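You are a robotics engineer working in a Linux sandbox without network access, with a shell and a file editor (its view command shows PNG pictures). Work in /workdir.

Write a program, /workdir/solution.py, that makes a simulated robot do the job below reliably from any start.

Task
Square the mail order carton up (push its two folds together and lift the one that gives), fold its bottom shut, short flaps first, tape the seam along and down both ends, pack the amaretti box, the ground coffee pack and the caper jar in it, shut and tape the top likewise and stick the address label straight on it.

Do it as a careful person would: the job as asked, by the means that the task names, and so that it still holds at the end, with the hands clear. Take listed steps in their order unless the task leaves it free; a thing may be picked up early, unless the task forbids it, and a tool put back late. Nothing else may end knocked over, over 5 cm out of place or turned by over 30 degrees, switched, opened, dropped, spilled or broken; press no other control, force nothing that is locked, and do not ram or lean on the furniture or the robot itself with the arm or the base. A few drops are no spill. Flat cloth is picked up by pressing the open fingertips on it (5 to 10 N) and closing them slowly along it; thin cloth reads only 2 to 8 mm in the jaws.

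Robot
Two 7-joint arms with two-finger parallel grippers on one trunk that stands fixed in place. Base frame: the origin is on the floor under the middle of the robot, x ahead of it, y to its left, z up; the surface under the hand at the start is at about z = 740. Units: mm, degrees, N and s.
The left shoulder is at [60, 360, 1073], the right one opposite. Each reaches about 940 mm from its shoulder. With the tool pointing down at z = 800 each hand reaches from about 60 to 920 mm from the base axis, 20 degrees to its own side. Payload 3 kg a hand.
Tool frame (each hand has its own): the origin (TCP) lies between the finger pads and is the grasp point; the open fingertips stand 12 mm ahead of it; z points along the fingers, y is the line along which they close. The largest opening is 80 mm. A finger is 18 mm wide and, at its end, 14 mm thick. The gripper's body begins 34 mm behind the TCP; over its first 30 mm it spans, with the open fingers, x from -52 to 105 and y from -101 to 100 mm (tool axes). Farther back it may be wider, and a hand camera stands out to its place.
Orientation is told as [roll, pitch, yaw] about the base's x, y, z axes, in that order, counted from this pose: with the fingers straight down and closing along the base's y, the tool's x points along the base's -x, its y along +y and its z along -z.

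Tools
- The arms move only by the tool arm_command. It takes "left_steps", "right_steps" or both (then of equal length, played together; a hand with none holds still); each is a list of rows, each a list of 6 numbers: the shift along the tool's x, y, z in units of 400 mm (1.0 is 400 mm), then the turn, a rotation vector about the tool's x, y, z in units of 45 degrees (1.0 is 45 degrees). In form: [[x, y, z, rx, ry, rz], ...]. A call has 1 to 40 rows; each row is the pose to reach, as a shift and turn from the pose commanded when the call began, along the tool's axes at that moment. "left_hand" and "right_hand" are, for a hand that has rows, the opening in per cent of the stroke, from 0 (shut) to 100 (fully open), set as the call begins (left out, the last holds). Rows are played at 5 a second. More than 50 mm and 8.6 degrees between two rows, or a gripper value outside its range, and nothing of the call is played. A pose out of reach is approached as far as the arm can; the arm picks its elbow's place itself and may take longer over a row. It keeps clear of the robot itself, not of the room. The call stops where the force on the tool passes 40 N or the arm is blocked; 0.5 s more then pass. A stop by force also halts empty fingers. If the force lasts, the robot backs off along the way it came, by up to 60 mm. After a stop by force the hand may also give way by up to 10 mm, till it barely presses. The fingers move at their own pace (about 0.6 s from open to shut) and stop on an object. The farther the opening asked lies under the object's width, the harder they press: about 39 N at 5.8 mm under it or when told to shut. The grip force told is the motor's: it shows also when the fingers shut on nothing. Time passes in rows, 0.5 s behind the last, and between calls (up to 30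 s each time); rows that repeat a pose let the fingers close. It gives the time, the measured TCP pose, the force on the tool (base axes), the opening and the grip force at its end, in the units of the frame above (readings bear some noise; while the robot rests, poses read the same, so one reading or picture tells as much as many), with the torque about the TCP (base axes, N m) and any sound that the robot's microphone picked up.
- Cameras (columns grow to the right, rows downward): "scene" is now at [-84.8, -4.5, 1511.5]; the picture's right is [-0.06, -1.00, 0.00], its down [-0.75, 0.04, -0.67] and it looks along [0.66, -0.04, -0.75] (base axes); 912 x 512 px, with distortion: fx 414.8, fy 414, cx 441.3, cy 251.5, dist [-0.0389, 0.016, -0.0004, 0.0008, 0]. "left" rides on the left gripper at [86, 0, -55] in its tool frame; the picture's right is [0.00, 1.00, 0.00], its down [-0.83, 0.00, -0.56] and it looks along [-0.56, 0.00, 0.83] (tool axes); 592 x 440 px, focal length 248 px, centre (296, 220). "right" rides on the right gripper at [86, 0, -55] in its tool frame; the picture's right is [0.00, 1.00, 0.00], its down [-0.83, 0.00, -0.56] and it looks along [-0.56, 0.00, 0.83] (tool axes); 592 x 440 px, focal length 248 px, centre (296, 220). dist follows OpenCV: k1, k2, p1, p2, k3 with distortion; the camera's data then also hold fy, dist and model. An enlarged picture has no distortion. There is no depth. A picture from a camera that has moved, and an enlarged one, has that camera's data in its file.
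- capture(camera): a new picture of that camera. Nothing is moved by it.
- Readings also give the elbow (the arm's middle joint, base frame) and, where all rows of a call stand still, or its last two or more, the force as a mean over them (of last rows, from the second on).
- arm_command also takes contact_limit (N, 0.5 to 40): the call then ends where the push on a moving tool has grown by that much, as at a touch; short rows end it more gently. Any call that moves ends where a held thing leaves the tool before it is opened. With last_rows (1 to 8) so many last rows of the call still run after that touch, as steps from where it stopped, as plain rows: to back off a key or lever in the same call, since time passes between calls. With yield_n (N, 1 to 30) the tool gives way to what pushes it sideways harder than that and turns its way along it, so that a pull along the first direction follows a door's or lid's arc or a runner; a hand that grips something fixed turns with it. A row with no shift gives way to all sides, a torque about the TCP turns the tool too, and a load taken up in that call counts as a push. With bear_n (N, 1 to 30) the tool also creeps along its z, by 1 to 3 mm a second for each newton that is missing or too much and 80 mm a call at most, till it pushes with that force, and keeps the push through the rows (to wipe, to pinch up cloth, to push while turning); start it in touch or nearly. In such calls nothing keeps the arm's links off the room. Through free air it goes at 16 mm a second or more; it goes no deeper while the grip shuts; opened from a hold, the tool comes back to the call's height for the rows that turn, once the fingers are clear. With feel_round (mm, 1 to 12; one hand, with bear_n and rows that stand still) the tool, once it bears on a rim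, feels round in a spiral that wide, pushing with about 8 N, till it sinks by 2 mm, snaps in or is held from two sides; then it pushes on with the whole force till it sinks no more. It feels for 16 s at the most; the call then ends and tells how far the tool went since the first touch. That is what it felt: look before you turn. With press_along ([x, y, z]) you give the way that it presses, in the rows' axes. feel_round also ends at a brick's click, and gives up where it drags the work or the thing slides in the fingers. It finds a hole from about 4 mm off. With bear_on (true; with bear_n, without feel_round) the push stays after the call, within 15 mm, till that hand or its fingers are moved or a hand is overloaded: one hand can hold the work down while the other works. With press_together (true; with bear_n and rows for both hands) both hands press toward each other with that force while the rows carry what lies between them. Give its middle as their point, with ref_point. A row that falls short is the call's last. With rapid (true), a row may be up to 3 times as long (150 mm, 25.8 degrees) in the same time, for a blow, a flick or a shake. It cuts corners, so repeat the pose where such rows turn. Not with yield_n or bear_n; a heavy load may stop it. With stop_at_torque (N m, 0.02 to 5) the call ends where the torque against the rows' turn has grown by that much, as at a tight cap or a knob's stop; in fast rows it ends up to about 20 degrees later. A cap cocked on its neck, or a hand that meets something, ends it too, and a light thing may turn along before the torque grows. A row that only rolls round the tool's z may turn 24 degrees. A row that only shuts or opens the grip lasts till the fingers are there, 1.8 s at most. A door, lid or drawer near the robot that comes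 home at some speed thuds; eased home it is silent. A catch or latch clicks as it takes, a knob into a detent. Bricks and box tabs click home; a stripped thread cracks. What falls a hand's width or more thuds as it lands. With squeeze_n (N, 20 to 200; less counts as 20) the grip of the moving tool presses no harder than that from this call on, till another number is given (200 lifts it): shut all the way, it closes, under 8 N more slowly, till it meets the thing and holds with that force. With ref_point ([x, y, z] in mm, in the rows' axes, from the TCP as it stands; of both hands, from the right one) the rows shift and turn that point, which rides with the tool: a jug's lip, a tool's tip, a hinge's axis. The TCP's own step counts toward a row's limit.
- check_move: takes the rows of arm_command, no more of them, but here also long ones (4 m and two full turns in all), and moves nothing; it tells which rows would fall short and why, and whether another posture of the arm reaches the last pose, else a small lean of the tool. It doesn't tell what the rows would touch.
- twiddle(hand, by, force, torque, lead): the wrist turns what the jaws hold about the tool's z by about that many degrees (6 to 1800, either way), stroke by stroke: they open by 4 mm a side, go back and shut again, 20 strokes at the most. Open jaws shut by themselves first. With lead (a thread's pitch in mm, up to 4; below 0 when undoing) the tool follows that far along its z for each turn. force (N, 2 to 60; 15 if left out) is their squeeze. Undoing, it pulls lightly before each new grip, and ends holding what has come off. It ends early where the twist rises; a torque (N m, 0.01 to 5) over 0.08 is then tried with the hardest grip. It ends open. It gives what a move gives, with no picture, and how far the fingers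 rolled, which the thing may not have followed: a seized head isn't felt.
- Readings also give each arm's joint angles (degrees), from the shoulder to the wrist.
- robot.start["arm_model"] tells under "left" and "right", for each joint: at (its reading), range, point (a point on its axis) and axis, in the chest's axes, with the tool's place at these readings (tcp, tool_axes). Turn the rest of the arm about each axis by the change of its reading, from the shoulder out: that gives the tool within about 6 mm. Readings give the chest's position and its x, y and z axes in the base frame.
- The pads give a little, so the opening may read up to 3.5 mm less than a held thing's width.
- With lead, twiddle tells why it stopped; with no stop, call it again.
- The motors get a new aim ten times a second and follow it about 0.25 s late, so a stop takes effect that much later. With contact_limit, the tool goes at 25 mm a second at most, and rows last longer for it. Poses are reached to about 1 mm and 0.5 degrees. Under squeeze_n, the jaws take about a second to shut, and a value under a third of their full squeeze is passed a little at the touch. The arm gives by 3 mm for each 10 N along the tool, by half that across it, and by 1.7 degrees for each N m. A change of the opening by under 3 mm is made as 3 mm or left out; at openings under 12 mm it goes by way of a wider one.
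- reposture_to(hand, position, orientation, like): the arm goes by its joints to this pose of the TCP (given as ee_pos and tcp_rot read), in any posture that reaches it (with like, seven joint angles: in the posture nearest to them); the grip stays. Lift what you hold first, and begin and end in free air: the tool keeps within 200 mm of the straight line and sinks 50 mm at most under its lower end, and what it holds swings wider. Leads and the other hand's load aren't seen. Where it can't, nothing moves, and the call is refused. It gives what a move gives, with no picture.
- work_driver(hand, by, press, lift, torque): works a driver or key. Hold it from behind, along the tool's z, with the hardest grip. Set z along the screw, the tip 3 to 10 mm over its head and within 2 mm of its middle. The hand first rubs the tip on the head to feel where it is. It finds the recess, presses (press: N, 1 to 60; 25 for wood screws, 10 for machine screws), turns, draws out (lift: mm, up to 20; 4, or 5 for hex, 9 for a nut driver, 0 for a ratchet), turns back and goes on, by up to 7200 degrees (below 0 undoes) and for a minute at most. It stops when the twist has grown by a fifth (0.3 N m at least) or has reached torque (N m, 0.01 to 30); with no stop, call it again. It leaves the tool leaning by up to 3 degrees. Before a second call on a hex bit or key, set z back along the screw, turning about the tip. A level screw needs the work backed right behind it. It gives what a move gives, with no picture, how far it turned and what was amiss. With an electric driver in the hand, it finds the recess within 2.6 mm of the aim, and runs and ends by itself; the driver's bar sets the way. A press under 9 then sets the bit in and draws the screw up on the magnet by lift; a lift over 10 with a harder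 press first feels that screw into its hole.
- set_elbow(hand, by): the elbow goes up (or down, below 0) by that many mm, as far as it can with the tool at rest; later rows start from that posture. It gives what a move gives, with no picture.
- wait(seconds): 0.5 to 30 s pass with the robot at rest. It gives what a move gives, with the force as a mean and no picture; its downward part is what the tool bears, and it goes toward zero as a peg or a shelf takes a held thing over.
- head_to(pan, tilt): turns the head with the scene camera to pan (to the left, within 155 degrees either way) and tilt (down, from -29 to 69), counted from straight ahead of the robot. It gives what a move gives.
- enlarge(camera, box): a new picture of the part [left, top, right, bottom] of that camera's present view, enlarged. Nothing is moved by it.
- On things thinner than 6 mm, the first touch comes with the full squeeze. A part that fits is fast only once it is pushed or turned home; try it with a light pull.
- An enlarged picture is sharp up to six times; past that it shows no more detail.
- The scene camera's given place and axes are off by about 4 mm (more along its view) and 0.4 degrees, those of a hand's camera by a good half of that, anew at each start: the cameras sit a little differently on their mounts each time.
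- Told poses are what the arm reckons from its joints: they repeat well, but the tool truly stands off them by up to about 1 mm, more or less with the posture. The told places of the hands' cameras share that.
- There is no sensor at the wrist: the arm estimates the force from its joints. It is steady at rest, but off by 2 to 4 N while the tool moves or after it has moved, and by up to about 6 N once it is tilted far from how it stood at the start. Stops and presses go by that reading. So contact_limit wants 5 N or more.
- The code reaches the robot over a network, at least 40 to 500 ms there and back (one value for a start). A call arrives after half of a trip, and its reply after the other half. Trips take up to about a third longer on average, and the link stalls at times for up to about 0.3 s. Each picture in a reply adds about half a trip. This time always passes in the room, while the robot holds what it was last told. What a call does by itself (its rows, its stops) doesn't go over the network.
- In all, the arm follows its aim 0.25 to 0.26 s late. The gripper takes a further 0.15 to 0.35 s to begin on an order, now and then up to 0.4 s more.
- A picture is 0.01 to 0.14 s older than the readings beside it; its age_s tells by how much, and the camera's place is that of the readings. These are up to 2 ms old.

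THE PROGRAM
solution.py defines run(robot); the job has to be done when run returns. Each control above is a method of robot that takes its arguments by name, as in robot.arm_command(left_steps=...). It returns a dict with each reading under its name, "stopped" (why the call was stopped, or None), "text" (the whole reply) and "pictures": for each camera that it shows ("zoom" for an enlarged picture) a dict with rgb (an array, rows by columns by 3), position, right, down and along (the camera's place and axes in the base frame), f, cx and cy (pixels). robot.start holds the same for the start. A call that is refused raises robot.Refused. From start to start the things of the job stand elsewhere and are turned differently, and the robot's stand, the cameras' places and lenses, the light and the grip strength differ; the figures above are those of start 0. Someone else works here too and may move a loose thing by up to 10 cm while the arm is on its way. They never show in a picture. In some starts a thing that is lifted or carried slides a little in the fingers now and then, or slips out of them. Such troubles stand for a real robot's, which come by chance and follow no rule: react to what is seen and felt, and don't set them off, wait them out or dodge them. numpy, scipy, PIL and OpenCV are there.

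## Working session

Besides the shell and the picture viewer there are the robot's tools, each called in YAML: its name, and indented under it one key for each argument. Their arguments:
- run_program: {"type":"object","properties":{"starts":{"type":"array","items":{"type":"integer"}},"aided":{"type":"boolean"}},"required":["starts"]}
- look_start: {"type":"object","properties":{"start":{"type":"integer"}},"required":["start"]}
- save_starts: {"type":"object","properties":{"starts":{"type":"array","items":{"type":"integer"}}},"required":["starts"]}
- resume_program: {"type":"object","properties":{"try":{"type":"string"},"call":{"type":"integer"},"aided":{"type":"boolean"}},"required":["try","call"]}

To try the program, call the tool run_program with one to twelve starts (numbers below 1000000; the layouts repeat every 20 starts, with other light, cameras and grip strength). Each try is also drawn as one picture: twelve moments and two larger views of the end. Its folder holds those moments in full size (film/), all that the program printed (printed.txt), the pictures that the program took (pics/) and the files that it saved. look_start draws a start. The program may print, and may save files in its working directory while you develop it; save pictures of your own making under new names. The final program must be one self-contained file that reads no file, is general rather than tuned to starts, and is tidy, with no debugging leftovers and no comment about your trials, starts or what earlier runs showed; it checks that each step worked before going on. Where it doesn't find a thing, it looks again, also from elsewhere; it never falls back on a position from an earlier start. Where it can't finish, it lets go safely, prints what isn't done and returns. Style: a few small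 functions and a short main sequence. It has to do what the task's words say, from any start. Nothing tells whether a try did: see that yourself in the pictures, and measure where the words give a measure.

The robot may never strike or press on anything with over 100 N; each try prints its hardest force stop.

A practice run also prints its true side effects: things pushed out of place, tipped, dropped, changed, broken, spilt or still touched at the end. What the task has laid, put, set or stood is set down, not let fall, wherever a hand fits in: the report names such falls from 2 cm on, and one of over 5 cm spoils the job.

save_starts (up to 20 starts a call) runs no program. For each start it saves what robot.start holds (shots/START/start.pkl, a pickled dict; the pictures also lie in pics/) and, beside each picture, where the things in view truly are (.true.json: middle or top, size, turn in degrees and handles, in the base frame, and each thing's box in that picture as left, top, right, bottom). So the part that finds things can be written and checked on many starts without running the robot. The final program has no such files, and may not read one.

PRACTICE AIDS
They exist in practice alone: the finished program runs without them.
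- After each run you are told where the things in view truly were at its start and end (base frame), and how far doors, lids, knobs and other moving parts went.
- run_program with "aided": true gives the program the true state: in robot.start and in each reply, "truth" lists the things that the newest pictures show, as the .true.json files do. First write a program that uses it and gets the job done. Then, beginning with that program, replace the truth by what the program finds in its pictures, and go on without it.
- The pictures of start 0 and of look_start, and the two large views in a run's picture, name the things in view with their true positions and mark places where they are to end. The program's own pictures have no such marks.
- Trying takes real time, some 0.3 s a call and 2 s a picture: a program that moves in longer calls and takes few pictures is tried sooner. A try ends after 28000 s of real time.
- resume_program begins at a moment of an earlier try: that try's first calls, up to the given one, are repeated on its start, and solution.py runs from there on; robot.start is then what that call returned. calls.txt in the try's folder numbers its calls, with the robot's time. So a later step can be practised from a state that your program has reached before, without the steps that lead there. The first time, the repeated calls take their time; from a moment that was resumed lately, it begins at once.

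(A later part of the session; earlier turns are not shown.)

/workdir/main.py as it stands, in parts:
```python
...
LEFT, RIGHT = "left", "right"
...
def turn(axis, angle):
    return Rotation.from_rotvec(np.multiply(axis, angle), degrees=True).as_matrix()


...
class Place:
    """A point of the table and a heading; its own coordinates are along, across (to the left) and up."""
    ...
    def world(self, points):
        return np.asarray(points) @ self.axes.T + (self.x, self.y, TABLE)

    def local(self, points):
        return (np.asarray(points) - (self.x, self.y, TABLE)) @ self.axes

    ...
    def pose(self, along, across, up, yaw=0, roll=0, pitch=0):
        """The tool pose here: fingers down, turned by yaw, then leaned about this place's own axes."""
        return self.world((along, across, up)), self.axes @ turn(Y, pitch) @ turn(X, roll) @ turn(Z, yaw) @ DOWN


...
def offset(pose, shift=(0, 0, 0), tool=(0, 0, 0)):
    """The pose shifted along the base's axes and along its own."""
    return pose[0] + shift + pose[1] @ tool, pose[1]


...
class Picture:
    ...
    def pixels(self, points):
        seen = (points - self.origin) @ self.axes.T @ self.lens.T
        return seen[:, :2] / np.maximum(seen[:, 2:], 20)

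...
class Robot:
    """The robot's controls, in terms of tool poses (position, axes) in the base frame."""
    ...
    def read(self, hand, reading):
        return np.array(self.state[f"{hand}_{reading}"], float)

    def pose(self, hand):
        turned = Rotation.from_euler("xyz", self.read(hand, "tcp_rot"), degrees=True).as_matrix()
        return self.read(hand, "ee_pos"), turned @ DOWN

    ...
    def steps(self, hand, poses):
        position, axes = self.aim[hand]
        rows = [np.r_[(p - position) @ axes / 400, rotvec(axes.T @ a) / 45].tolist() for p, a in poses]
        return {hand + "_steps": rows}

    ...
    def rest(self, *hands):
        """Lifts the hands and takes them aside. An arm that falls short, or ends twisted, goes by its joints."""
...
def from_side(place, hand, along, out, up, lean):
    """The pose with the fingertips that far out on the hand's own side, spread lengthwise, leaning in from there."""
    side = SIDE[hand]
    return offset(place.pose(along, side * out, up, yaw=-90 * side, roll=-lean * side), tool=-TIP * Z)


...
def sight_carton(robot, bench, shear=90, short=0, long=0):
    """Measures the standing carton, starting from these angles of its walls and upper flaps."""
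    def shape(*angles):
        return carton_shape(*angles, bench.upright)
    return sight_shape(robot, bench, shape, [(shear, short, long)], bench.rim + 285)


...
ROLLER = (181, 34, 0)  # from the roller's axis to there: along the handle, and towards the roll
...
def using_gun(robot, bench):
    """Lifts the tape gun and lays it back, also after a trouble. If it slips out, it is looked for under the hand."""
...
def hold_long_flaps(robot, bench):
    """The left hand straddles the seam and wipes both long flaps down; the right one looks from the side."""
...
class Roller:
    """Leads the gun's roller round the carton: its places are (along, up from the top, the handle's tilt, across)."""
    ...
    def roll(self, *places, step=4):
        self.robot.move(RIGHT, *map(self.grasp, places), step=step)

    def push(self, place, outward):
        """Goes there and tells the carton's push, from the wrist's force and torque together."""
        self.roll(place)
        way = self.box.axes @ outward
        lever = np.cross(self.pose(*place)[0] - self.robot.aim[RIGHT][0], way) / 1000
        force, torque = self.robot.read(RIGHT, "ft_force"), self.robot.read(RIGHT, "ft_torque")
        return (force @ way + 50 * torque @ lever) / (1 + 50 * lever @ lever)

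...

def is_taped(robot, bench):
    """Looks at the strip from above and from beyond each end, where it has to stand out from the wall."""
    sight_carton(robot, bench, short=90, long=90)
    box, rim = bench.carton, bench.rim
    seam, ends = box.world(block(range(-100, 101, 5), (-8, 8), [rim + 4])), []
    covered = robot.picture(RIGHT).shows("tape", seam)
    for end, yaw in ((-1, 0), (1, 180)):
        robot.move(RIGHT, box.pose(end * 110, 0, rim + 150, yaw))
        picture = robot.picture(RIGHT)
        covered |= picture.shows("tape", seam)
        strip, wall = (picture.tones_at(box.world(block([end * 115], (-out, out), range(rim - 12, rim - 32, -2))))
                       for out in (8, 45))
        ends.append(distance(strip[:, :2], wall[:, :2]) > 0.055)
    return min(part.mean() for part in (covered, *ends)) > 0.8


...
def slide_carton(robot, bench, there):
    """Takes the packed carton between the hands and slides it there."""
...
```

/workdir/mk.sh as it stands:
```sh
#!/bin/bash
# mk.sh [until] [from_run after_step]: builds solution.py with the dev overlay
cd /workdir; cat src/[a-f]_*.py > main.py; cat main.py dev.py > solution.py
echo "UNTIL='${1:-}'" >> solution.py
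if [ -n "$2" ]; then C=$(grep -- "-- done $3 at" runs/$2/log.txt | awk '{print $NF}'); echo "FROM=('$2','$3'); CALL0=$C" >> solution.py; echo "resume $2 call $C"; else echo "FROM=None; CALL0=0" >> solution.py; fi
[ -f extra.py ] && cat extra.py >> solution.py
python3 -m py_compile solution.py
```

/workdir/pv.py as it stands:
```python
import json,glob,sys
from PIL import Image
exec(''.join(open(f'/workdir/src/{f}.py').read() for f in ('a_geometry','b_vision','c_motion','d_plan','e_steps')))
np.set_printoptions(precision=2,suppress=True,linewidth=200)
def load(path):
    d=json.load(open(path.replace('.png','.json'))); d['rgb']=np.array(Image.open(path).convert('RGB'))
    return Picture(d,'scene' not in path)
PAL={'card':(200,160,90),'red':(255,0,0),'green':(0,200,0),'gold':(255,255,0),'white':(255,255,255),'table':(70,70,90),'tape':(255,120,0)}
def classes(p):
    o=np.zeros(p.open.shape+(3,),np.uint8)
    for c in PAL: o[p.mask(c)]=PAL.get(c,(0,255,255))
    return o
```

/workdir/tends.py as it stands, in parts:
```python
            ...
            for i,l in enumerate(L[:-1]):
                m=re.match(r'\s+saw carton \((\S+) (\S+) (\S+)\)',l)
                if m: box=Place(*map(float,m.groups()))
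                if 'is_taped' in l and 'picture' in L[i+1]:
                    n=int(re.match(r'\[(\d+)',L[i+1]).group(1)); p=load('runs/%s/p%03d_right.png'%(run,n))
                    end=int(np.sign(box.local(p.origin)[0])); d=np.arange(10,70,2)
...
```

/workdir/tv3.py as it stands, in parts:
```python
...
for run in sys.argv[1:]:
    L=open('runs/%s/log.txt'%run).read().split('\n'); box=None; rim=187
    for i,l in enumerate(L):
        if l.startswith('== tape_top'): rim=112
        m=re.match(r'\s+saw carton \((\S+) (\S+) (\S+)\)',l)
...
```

```bash
cd /workdir; cat > extra.py <<'EOF'
RETRY=False
PROP=18
def propped(pose): return pose[0], pose[1] @ turn(Y, -PROP)
def tape_bottom(robot, bench):
    global GUN_GRIP, ROLLER, PROP
    sight_carton(robot, bench, short=90, long=40); robot.rest(RIGHT); hold_long_flaps(robot, bench)
    T=[(0,1.5),(0,3),(0,4.5),(6,3),(0,1.5),(0,3),(0,4.5),(6,3)]
    for gx,gz,prop,tests in [(-36,29,18,T),(-36,29,21,T),(-36,29,24,T[:4])]:
        GUN_GRIP=(gx,-16,gz); ROLLER=(141-gx,34,29-gz); PROP=prop
        try:
          with using_gun(robot, bench):
            r=Roller(robot,bench.carton,bench.rim); rim=bench.rim
            r.roll((40, 80 - rim, 45, -280), (40, 50, 30, -230), (110, 45, 10, -60), (145, 25, 0), step=30)
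            r.roll((145,-48,0),step=12)
            for tilt,dd in tests:
                P=[]
                r.roll((142,-48,tilt,25),step=8)
                for d,up in [(d,-48) for d in (139,137,135,133,124,121)]+[(121-dd*(k+1),up) for k,up in enumerate((-40,-31,-22,-13))]:
                    P.append(r.push((d,up,tilt,25),X))
                P=np.array(P)-np.mean(P[1:4])
                print((gx,gz,prop),(tilt,dd),P[4:].round(1),'mean %.2f'%P[-4:].mean(),robot.read(RIGHT,'opening'))
                r.roll((142,-13,tilt,25),step=8)
            r.roll((145,25,0),(110, 45, 10, -60),(40, 50, 30, -230),step=20)
        except Trouble as t: print(gx,gz,prop,t); robot.rest(RIGHT)
STEPS=STEPS[:7]+(tape_bottom,)
EOF
./mk.sh tape_bottom 084_start41 fold_long_bottom_flaps; cat tspot.py; cat scan_extra.py; for f in runs/084*/log.txt; do echo $f $(grep -m1 -o "front.*" $f) $(grep -oE "at \(-122, -49, [0-9]+" $f | grep -oE "[0-9]+$"); done
```

```text
resume 084_start41 call 154
exec(open('tplan.py').read().split("if __name__")[0])
import pickle
for s in range(20):
    b=bench_of(s); st=pickle.load(open('shots/%d/start.pkl'%s,'rb'))
    import glob; fs=sorted(glob.glob('runs/0[6-9]*_start%d/after_make_room.pkl'%s))
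    if fs: d=pickle.load(open(fs[-1],'rb')); b.leaflet=d['leaflet']; b.gun=Place(*d['gun']); b.label=Place(*d['label'])
    spot=choose_spot(b); feeder,gun=b.feeder_points(),b.gun_points()
    print(s,'*'*bool(fs),spot.x,spot.y,round(spot.yaw),np.round([distance(spot.world((-390,-195,0))[:2],SHOULDER[RIGHT]),min(spare_reach(LEFT, spot, 53, 15), spare_reach(LEFT, spot, 0, -43)),spare_reach(LEFT,spot,189)+55,spare_reach(RIGHT,spot,189)+35,spot.x-b.front-90,gap(b.leaflet, spot, (-165, 165), (-120, 120)),gap(feeder, spot, (-115, 115), (-215, 215)), gap(feeder, spot, (0, 190), (-40, 40)),gap(gun, spot, (-100, 100), (-190, 190))]).astype(int))
def run(controls):
    import re
    robot = Robot(controls); robot.rest(LEFT, RIGHT)
    def chk(paths):
        kw = {}
        for h, poses in paths.items():
            p0, a0 = robot.aim[h]
            kw[h + '_steps'] = [np.r_[(p - p0) @ a0 / 400, rotvec(a0.T @ a) / 45].tolist() for p, a in poses]
        try: return controls.check_move(**kw)['text'].split('clock:')[0]
        except Exception as e: return 'REFUSED ' + str(e)
    def stages(box):
        S = {}
        for name, m in (('shortN', -1), ('shortM', 1)):
            S[name] = {h: [from_side(box, h, m * SIDE[h] * (e + 54), o, z, 18) for e, z, o in [(130, 313, 120), (130, 288, 3), (130, 225, 3), (70, 214, 3), (92, 146, 3), (90, 293, 3), (130, 213, 3), (130, 150, 3), (62, 96, 3)]] for h in SIDE}
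        for rim in (187, 112):
            def gun(along, up, tilt, across=0):
                return propped(offset(box.pose(along, across, rim + 2 + up, yaw=-90, roll=90, pitch=-tilt), tool=(181, 34, 0)))
            hold, hold2 = box.pose(-70, 0, rim + 11), from_side(box, LEFT, 30, 52, rim + 1, 40)
            up = box.pose(-70, 170, rim + 100)
            S['tape%d' % rim] = {RIGHT: [gun(*p) for p in [(100,90,30,-250),(150,10,10,-150),(145,-48,0),(116,-48,0),(110,10,10),(70,10,10),(70,10,10),(-80,10,12),(-136,-4,15),(-136,-10,45),(-141,-10,72),(-120,-49,72),(-122,-50,42),(-128,-50,27),(-150,-30,27,-70)]],
                                 LEFT: [box.pose(-70, 0, rim + 130)] + [hold] * 5 + [up, up] + [hold2] * 7}
            S['long%d' % rim] = {h: [from_side(box, h, 0, 190, rim + 110, 40)] + [on_long_flap(box, h, rim, f) for f in (-70 * (rim < 150), 45, 92)] for h in SIDE}
        o = Place(0, 0)
        def Q(h, g, hs, axes, a):
            t = box.axes @ turn(Y, a)
            return box.world((0, 0, hs[0] * cos(a) + hs[1] * sin(a) + 12)) + t @ (g[0], SIDE[h] * 92, g[1]), t @ axes
        S['turn'] = {h: [from_side(box, h, -68, 170, 290, 40)] + [Q(h, (-68, 75), (94.7, 114), from_side(o, h, 0, 0, 0, 82)[1], a) for a in (0, 45, 90)]
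                     + [Q(h, (-15.5, 68), (114, 94.7), turn(Y, -90) @ from_side(o, h, 0, 0, 0, 78)[1] @ turn(Z, 180), a) for a in (0, 45, 90)] for h in SIDE}
        S['pack'] = {LEFT: [box.pose(52, 15, 230), box.pose(60, 15, 77), box.pose(3, -41, 230, -90), box.pose(3, -41, 69, -90), box.pose(-40, 15, 230, -179), box.pose(-57, 15, 77, -179), box.pose(0, 76, 263, -179)]}
        S['label'] = {RIGHT: [box.pose(-60, -60, 320, yaw=90), Place(725, 44, -10).pose(-55, 0, 77, yaw=90, pitch=-55)] + [box.pose(a, -36, 114 + u, yaw=90, pitch=-30) for a, u in ((10, 140), (-40, 30), (-56, 30))] + [box.pose(110, 0, 337, 170)]}
        return S
    out = {}
    for x, yaws, ys in ((490, (20, 26, 32), (-140, -170, -200, -230)), (520, (20, 26, 32), (-110, -140, -170, -200)), (550, (20, 26, 32), (-110, -140, -170, -200)), (580, (14, 20, 26), (-110, -140, -170)), (610, (10, 16, 22), (-80, -110, -140))):
        for yaw in yaws:
            for y in ys:
                for n, paths in stages(Place(x, y, yaw)).items(): out['%s %d %d %d' % (n, x, yaw, y)] = chk(paths)
    _json.dump(out, open('chk.json', 'w'))
runs/084_start32/log.txt front 414.0 spot Place(x=np.float64(550.0), y=np.float64(-170.0), yaw=15.0) 74 74
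runs/084_start33/log.txt front 414.0 spot Place(x=np.float64(550.0), y=np.float64(-170.0), yaw=15.0) 74 74
runs/084_start34/log.txt front 370.0 spot Place(x=np.float64(515.0), y=np.float64(-200.0), yaw=15.0) 68 62
runs/084_start40/log.txt front 370.0 spot Place(x=np.float64(550.0), y=np.float64(-170.0), yaw=15.0) 74 74
runs/084_start41/log.txt front 318.0 spot Place(x=np.float64(480.0), y=np.float64(-240.0), yaw=15.0) 50 50 50 50
runs/084_start44/log.txt front 366.0 spot Place(x=np.float64(530.0), y=np.float64(-190.0), yaw=15.0) 74 74
runs/084_start46/log.txt front 418.0 spot Place(x=np.float64(550.0), y=np.float64(-170.0), yaw=15.0) 74 74
runs/084_start48/log.txt front 514.0 spot Place(x=np.float64(610.0), y=np.float64(-120.0), yaw=15.0) 74 74
runs/084_start57/log.txt front 418.0 spot Place(x=np.float64(510.0), y=np.float64(-220.0), yaw=15.0) 68 62
runs/084_start59/log.txt front 418.0 spot Place(x=np.float64(550.0), y=np.float64(-170.0), yaw=15.0) 74 74
runs/084_start62/log.txt front 514.0 spot Place(x=np.float64(610.0), y=np.float64(-120.0), yaw=15.0) 68 74
runs/084_start71/log.txt front 518.0 spot Place(x=np.float64(615.0), y=np.float64(-115.0), yaw=14.166666666666666) 62 62 68 68
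```

resume_program:
  try: "084_start41"
  call: 154
  aided: true

```text
start 41: the program ran to its end; ended at 756 s after 298 calls; force stops 0; side effects: parcel back bottom is still touched; parcel front bottom is still touched; picture: runs/086_start41/film.png
truly, at the start (base frame, mm): mail order carton middle [522.0, -364.0, 742.0], turned -67.0 degrees; amaretti box middle [505.0, 84.0, 765.0], turned -91.0 degrees; mail order carton inside top [476.0, -384.0, 818.0], turned -67.0 degrees; ground coffee pack middle [533.0, -123.0, 762.0], turned -57.0 degrees; caper jar middle [715.0, -117.0, 770.0], turned 78.0 degrees; address label middle [597.0, 54.0, 815.0], turned -104.0 degrees; label feeder middle [622.0, 48.0, 777.0], turned -104.0 degrees; mail order carton left bottom flap middle [425.0, -367.0, 748.0], turned to 0.0 degrees (shut 90.0, open 0.0); mail order carton front bottom flap middle [435.0, -401.0, 742.0], turned to 0.0 degrees (shut 90.0, open 0.0); mail order carton left wall middle [508.0, -332.0, 748.0], turned to 2.0 degrees (shut 90.0, open 0.0); mail order carton back bottom flap middle [494.0, -539.0, 751.0], turned to 0.0 degrees (shut 90.0, open 0.0); mail order carton back wall middle [580.0, -502.0, 751.0], turned to 178.0 degrees (shut 90.0, open 0.0); mail order carton left top flap middle [591.0, -297.0, 748.0], turned to 0.0 degrees (shut 90.0, open 0.0); mail order carton front top flap middle [608.0, -327.0, 742.0], turned to 0.0 degrees (shut 90.0, open 0.0); mail order carton back top flap middle [667.0, -465.0, 751.0], turned to 0.0 degrees (shut 90.0, open 0.0); red tape gun middle [566.0, -731.0, 769.0], turned 34.0 degrees
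truly, at the end (base frame, mm): mail order carton middle [446.0, -162.0, 871.0], turned -158.0 degrees; amaretti box middle [430.0, 70.0, 765.0], turned 0.0 degrees; ground coffee pack middle [640.0, 220.0, 762.0], turned 0.0 degrees; caper jar middle [494.0, 220.0, 770.0], turned 34.0 degrees; address label middle [597.0, 54.0, 815.0], turned -104.0 degrees; mail order carton right bottom flap middle [403.0, -263.0, 920.0], turned to 95.5 degrees (shut 90.0, open 0.0); mail order carton back bottom flap middle [482.0, -272.0, 927.0], turned to 89.8 degrees (shut 90.0, open 0.0); mail order carton right wall middle [367.0, -276.0, 871.0], turned to 87.4 degrees (shut 90.0, open 0.0); mail order carton front bottom flap middle [460.0, -198.0, 927.0], turned to 89.9 degrees (shut 90.0, open 0.0); mail order carton back wall middle [496.0, -307.0, 871.0], turned to 92.6 degrees (shut 90.0, open 0.0); mail order carton right top flap middle [367.0, -276.0, 782.0], turned to 0.4 degrees (shut 90.0, open 0.0); mail order carton back top flap middle [496.0, -307.0, 778.0], turned to 1.1 degrees (shut 90.0, open 0.0); mail order carton front top flap middle [446.0, -162.0, 778.0], turned to 0.3 degrees (shut 90.0, open 0.0); mail order carton left wall middle [575.0, -194.0, 871.0], turned to 87.4 degrees (shut 90.0, open 0.0); red tape gun middle [586.0, -710.0, 769.0], turned 33.0 degrees; label feeder middle [622.0, 48.0, 777.0], turned -104.0 degrees
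truly, parts that move: mail order carton left bottom flap turns from 90 (shut) to 0 (open) degrees: 0 at the start, 0 to 100.6 on the way, 94.1 at the end; mail order carton front bottom flap turns from 90 (shut) to 0 (open) degrees: 0 at the start, 0 to 90.3 on the way, 89.9 at the end; mail order carton left wall turns from 90 (shut) to 0 (open) degrees: 2 at the start, 2 to 87.4 on the way, 87.4 at the end; mail order carton back bottom flap turns from 90 (shut) to 0 (open) degrees: 0 at the start, 0 to 90.3 on the way, 89.8 at the end; mail order carton back wall turns from 90 (shut) to 0 (open) degrees: 178 at the start, 92.6 to 178 on the way, 92.6 at the end; mail order carton left top flap turns from 90 (shut) to 0 (open) degrees: 0 at the start, -1.4 to 0 on the way, -1.3 at the end; mail order carton front top flap turns from 90 (shut) to 0 (open) degrees: 0 at the start, 0 to 1.2 on the way, 0.3 at the end; mail order carton back top flap turns from 90 (shut) to 0 (open) degrees: 0 at the start, 0 to 1.4 on the way, 1.1 at the end
(-36, 29, 18) (0, 1.5) [3.  4.  3.9 4.2 4.1 3.9] mean 4.01 22.4
(-36, 29, 18) (0, 3) [1.9 3.1 3.4 4.1 4.3 3.6] mean 3.86 23.0
(-36, 29, 18) (0, 4.5) [0.4 3.  3.9 4.4 4.6 4.6] mean 4.38 23.4
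(-36, 29, 18) (6, 3) [-0.   2.1  3.9  4.2  3.9  4.2] mean 4.04 22.7
(-36, 29, 18) (0, 1.5) [0.1 2.5 3.1 3.7 3.7 3.4] mean 3.47 22.4
(-36, 29, 18) (0, 3) [1.2 3.5 4.2 4.4 4.6 5.3] mean 4.63 23.0
(-36, 29, 18) (0, 4.5) [0.8 3.1 3.2 3.8 4.5 4.3] mean 3.93 23.4
(-36, 29, 18) (6, 3) [0.5 2.7 4.2 4.2 4.1 4.4] mean 4.23 22.7
(-36, 29, 21) (0, 1.5) [0.2 1.9 2.6 2.5 2.7 3.1] mean 2.72 22.4
(-36, 29, 21) (0, 3) [0.6 3.  3.4 3.9 4.  4.5] mean 3.97 22.7
(-36, 29, 21) (0, 4.5) [0.3 2.2 3.2 3.7 3.6 4.1] mean 3.67 23.4
(-36, 29, 21) (6, 3) [0.1 1.5 3.4 3.9 4.3 4.7] mean 4.07 22.7
(-36, 29, 21) (0, 1.5) [0.2 2.  3.1 3.4 3.6 3.3] mean 3.34 22.4
(-36, 29, 21) (0, 3) [0.2 1.7 3.  3.5 3.5 3.7] mean 3.43 22.7
(-36, 29, 21) (0, 4.5) [0.2 1.5 3.4 4.  4.4 4.4] mean 4.05 23.4
(-36, 29, 21) (6, 3) [-0.1  0.6  3.   3.5  3.9  3.6] mean 3.49 22.7
(-36, 29, 24) (0, 1.5) [-0.   2.3  3.   3.   3.5  3.8] mean 3.31 22.4
(-36, 29, 24) (0, 3) [-0.   1.9  3.5  4.   3.8  4.1] mean 3.85 22.7
(-36, 29, 24) (0, 4.5) [-0.8  1.9  3.7  4.3  4.   4.4] mean 4.09 23.4
(-36, 29, 24) (6, 3) [0.2 2.2 3.7 3.9 3.7 3.9] mean 3.82 22.7
reached tape_bottom call 452
clock 756.2 real 831 s
```

```bash
cd /workdir; cat > tendpic.py <<'EOF'
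from pv import *
import re
out=[]
for run in sys.argv[1:]:
    L=open('runs/%s/log.txt'%run).read().split('\n'); box=None; rim=187; row=[]
    for i,l in enumerate(L):
        if l.startswith('== tape_top'): rim=112
        m=re.match(r'\s+saw carton \((\S+) (\S+) (\S+)\)',l)
        if m: box=Place(*map(float,m.groups()))
        if 'is_taped' in l and 'picture' in L[i+1]:
            n=int(re.match(r'\[(\d+)',L[i+1]).group(1)); f='runs/%s/p%03d_right.png'%(run,n); p=load(f); im=cv2.imread(f)
            end=np.sign(box.local(p.origin)[0]); ds=np.arange(-4,100,.6); ac=np.arange(-60,60,.6)
            px=p.pixels(box.world(np.array([(end*114,a,rim-d) for d in ds for a in ac]))).astype(np.float32).reshape(len(ds),len(ac),2)
            t=cv2.remap(im,px,None,cv2.INTER_CUBIC); t=np.clip(t*(170/np.median(t[:,:,2])),0,255).astype(np.uint8)
            for d in (0,25,50,75): cv2.line(t,(0,int((d+4)/.6)),(14,int((d+4)/.6)),(255,0,0),1)
            cv2.putText(t,'%s %s %d'%(run[-7:],'far' if end>0 else 'near',rim),(18,168),0,.45,(0,0,0)); row.append(t)
    row=row[:8]; out.append(np.hstack(row+[0*row[0]]*(8-len(row))))
cv2.imwrite('v/m.png',np.vstack(out))
EOF
python3 tendpic.py 072_start18 074_start26 084_start41 084_start71 074_start29 084_start57
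```

```text
(no output)
```

View /workdir/v/m.png

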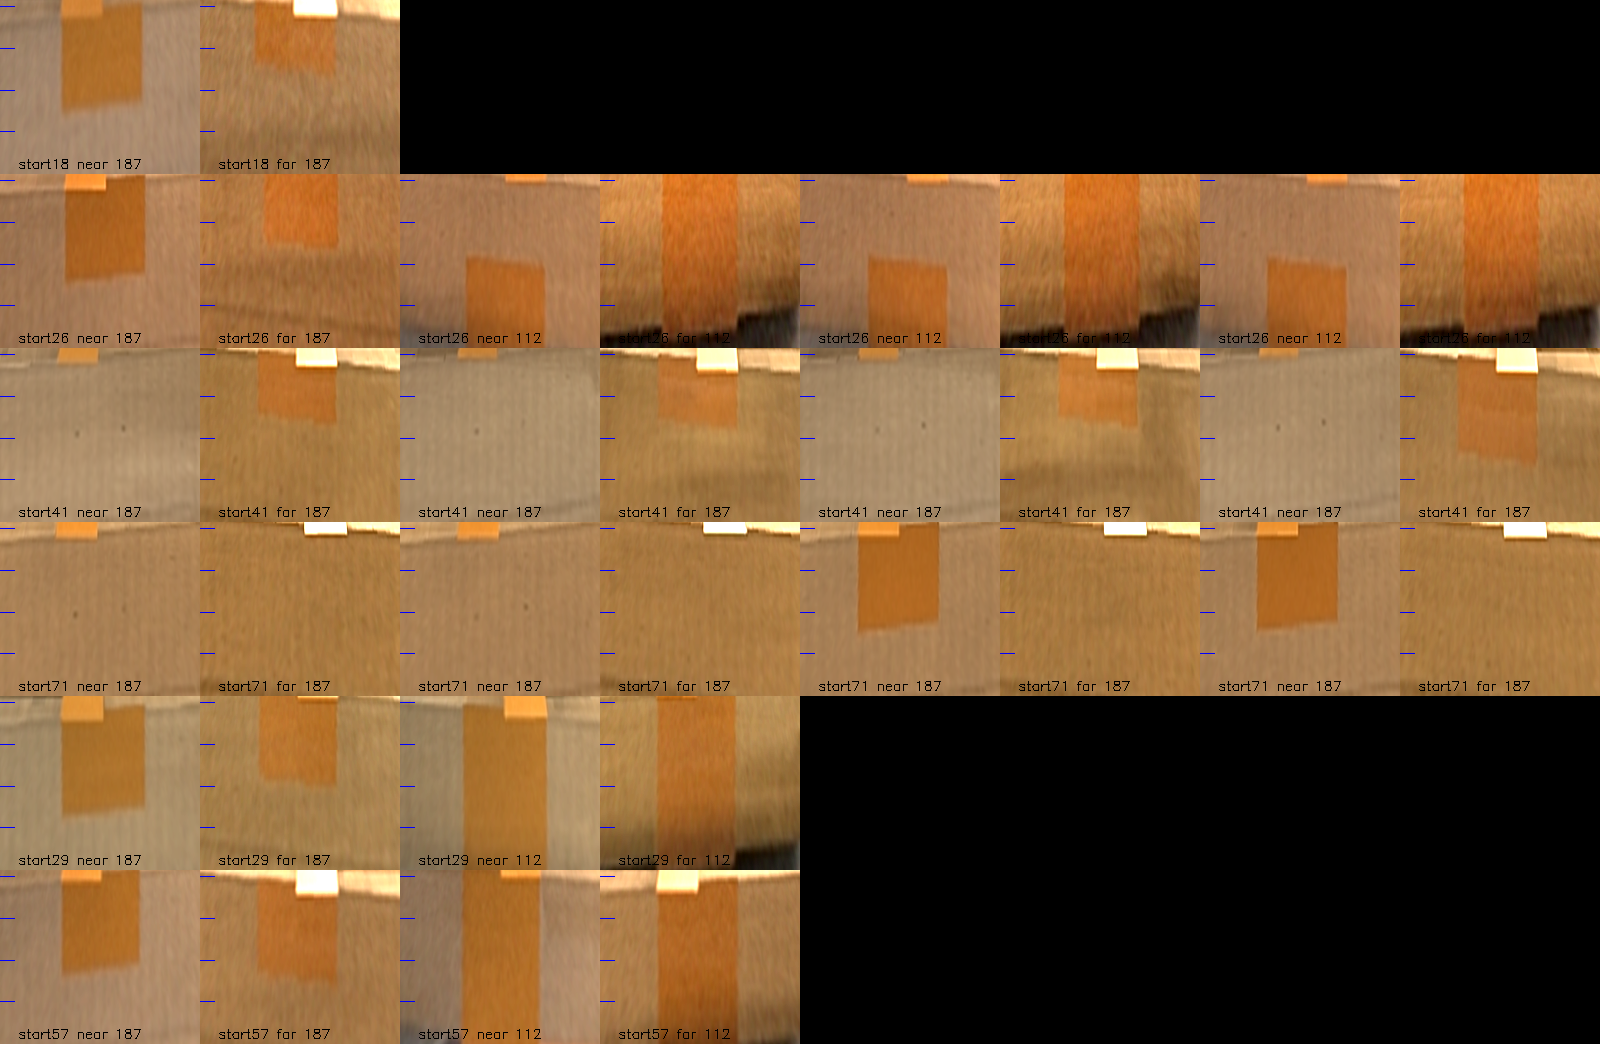

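```bash
cd /workdir
cat > extra.py <<'EOF'
def run(controls):
    robot = Robot(controls); robot.rest(LEFT, RIGHT); out={}
    def chk(paths):
        kw={}
        for h,p in paths.items(): kw.update(robot.steps(h,p))
        try: return controls.check_move(**kw)['text'].split('clock:')[0]
        except Exception as e: return 'REFUSED ' + str(e)
    for x in (500,530,560,590,620):
        for y in (-140,-170,-200,-230,-260):
            for yaw in (12,18,24,30):
                for rim in (187,112):
                    box=Place(x,y,yaw); r=Roller(robot,box,rim)
                    G=lambda a,u,t,c=0: propped(offset(r.pose(a,u,t,c),tool=(177,34,0)))
                    R=[G(*p) for p in [(40, 80 - rim, 45, -280), (40, 50, 30, -230), (110, 45, 10, -60), (140, 25, 0),(140,-48,0),(105,-48,0),(105,0,0),(103,10,10),(70,10,10),(70,10,10),(-80,9,12),(-136,-4,15),(-136,-10,50),(-143,-9,74),(-120,-9,74),(-116,-49,74),(-116,-50,42),(-122,-50,27),(-150,-30,27,-70)]]
                    hold, hold2 = box.pose(-70, 0, rim + 11), from_side(box, LEFT, 30, 52, rim + 1, 40); up = box.pose(-70, 170, rim + 100)
                    L=[box.pose(-70, 0, rim + 130)]+[hold]*8+[up,up]+[hold2]*8
                    out['%d %d %d %d'%(x,y,yaw,rim)]=chk({RIGHT:R,LEFT:L})
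    _json.dump(out, open('chk.json', 'w'))
EOF
./mk.sh
```

```text
(no output)
```

run_program:
  starts: [41]
  aided: true

```text
start 41: the program ran to its end; ended at 14 s after 201 calls; force stops 0; side effects: none; picture: runs/087_start41/film.png
truly, at the start (base frame, mm): mail order carton middle [522.0, -364.0, 742.0], turned -67.0 degrees; amaretti box middle [505.0, 84.0, 765.0], turned -91.0 degrees; mail order carton inside top [476.0, -384.0, 818.0], turned -67.0 degrees; ground coffee pack middle [533.0, -123.0, 762.0], turned -57.0 degrees; caper jar middle [715.0, -117.0, 770.0], turned 78.0 degrees; address label middle [597.0, 54.0, 815.0], turned -104.0 degrees; label feeder middle [622.0, 48.0, 777.0], turned -104.0 degrees; mail order carton left bottom flap middle [425.0, -367.0, 748.0], turned to 0.0 degrees (shut 90.0, open 0.0); mail order carton front bottom flap middle [435.0, -401.0, 742.0], turned to 0.0 degrees (shut 90.0, open 0.0); mail order carton left wall middle [508.0, -332.0, 748.0], turned to 2.0 degrees (shut 90.0, open 0.0); mail order carton back bottom flap middle [494.0, -539.0, 751.0], turned to 0.0 degrees (shut 90.0, open 0.0); mail order carton back wall middle [580.0, -502.0, 751.0], turned to 178.0 degrees (shut 90.0, open 0.0); mail order carton left top flap middle [591.0, -297.0, 748.0], turned to 0.0 degrees (shut 90.0, open 0.0); mail order carton front top flap middle [608.0, -327.0, 742.0], turned to 0.0 degrees (shut 90.0, open 0.0); mail order carton back top flap middle [667.0, -465.0, 751.0], turned to 0.0 degrees (shut 90.0, open 0.0); red tape gun middle [566.0, -731.0, 769.0], turned 34.0 degrees
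truly, at the end (base frame, mm): mail order carton middle [522.0, -364.0, 742.0], turned -67.0 degrees; amaretti box middle [505.0, 84.0, 765.0], turned -91.0 degrees; mail order carton inside top [476.0, -384.0, 818.0], turned -67.0 degrees; ground coffee pack middle [533.0, -123.0, 762.0], turned -57.0 degrees; caper jar middle [715.0, -117.0, 770.0], turned 78.0 degrees; address label middle [597.0, 54.0, 815.0], turned -104.0 degrees; mail order carton back bottom flap middle [494.0, -539.0, 751.0], turned to 0.0 degrees (shut 90.0, open 0.0); mail order carton back wall middle [580.0, -502.0, 751.0], turned to 178.0 degrees (shut 90.0, open 0.0); red tape gun middle [566.0, -731.0, 769.0], turned 34.0 degrees; mail order carton front bottom flap middle [435.0, -401.0, 742.0], turned to 0.0 degrees (shut 90.0, open 0.0); mail order carton left bottom flap middle [425.0, -367.0, 748.0], turned to 0.0 degrees (shut 90.0, open 0.0); water globe middle [540.0, 660.0, 788.0], turned -90.0 degrees; mail order carton back top flap middle [667.0, -465.0, 751.0], turned to 0.0 degrees (shut 90.0, open 0.0); mail order carton left wall middle [508.0, -332.0, 748.0], turned to 2.0 degrees (shut 90.0, open 0.0)
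truly, parts that move: mail order carton left bottom flap turns from 90 (shut) to 0 (open) degrees: 0 at the start, 0 to 0 on the way, 0 at the end; mail order carton front bottom flap turns from 90 (shut) to 0 (open) degrees: 0 at the start, 0 to 0 on the way, 0 at the end; mail order carton left wall turns from 90 (shut) to 0 (open) degrees: 2 at the start, 2 to 2 on the way, 2 at the end; mail order carton back bottom flap turns from 90 (shut) to 0 (open) degrees: 0 at the start, 0 to 0 on the way, 0 at the end; mail order carton back wall turns from 90 (shut) to 0 (open) degrees: 178 at the start, 178 to 178 on the way, 178 at the end; mail order carton left top flap turns from 90 (shut) to 0 (open) degrees: 0 at the start, 0 to 0 on the way, 0 at the end; mail order carton front top flap turns from 90 (shut) to 0 (open) degrees: 0 at the start, 0 to 0 on the way, 0 at the end; mail order carton back top flap turns from 90 (shut) to 0 (open) degrees: 0 at the start, 0 to 0 on the way, 0 at the end
```

```bash
cd /workdir; python3 - <<'EOF'
import json,re,collections
d=json.load(open('runs/087_start41/chk.json'))
print(d['500 -140 12 187'][:700]); print(d['620 -140 30 187'][:700])
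for rim in (187,112):
  print(rim)
  for x in (500,530,560,590,620):
    line='%d: '%x
    for yaw in (12,18,24,30):
        line+=' |%d '%yaw
        for y in (-140,-170,-200,-230,-260):
            t=d['%d %d %d %d'%(x,y,yaw,rim)]
            m=re.findall(r'rows? ([\d, toand]+)',t) if 'fall short' in t else None
            line+='%-6s'%('.' if m is None else re.sub(r'[^\d]+',',',m[0].strip())[:5])
    print(line)
EOF
```

```text
right hand would fall short: row 13, 14, 15, 16, 17 (row 13: joint 4 at its end (1 is at the shoulder); short by 53.0 mm and 18.0 degrees; another posture of the arm reaches the last pose)
right hand would fall short: row 4, 5 (row 4: the arm is stretched; short by 68.0 mm and 7.0 degrees; another posture of the arm reaches the last pose)
187
500:  |12 13,14 13,14 13,14 13,14 14,15  |18 13,14 13,14 14,15 14    .      |24 14,15 14    .     .     .      |30 .     .     .     .     .     
530:  |12 13,14 13,14 14,15 14,15 14,15  |18 14,15 14,15 14    .     .      |24 .     .     .     .     .      |30 .     .     .     .     .     
560:  |12 13,14 14,15 14,15 14    .      |18 14    14    .     .     .      |24 .     .     .     .     .      |30 .     .     .     .     1     
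590:  |12 14,15 14    14    .     1      |18 .     .     .     .     1,2    |24 .     .     .     .     1,2    |30 .     .     .     .     1,2   
620:  |12 14    .     .     .     1,2    |18 .     .     .     1     1,2,3  |24 4,5   4,5   4,5   1,2   1,2,3  |30 4,5   4,5   4,5   1,2   1,2,3 
112
500:  |12 13,14 13,14 13,14 13,14 13,14  |18 13,14 13,14 14,15 14    .      |24 .     .     .     .     .      |30 .     .     .     .     .     
530:  |12 13,14 13,14 13,14 14,15 .      |18 14    .     .     .     .      |24 .     .     .     .     .      |30 .     .     .     .     .     
560:  |12 13,14 14,15 .     .     .      |18 .     .     .     .     .      |24 .     .     .     .     .      |30 .     .     .     .     .     
590:  |12 14    .     .     .     .      |18 .     .     .     .     .      |24 .     .     .     .     .      |30 .     .     .     .     1,2   
620:  |12 .     .     .     .     1      |18 .     .     .     .     1,2    |24 4,5   .     .     .     1,2,3  |30 4,5   4,5   4,5   4,5   1,2,3 
```

```bash
cd /workdir/src && rm -f extra.py && ls && wc -l *.py && cat mk.sh && cat a_geometry.py
```

```text
a_geometry.py
b_vision.py
c_motion.py
d_plan.py
e_steps.py
f_main.py
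  174 a_geometry.py
  206 b_vision.py
  134 c_motion.py
  221 d_plan.py
  752 e_steps.py
   29 f_main.py
 1516 totalcat: mk.sh: No such file or directory
```

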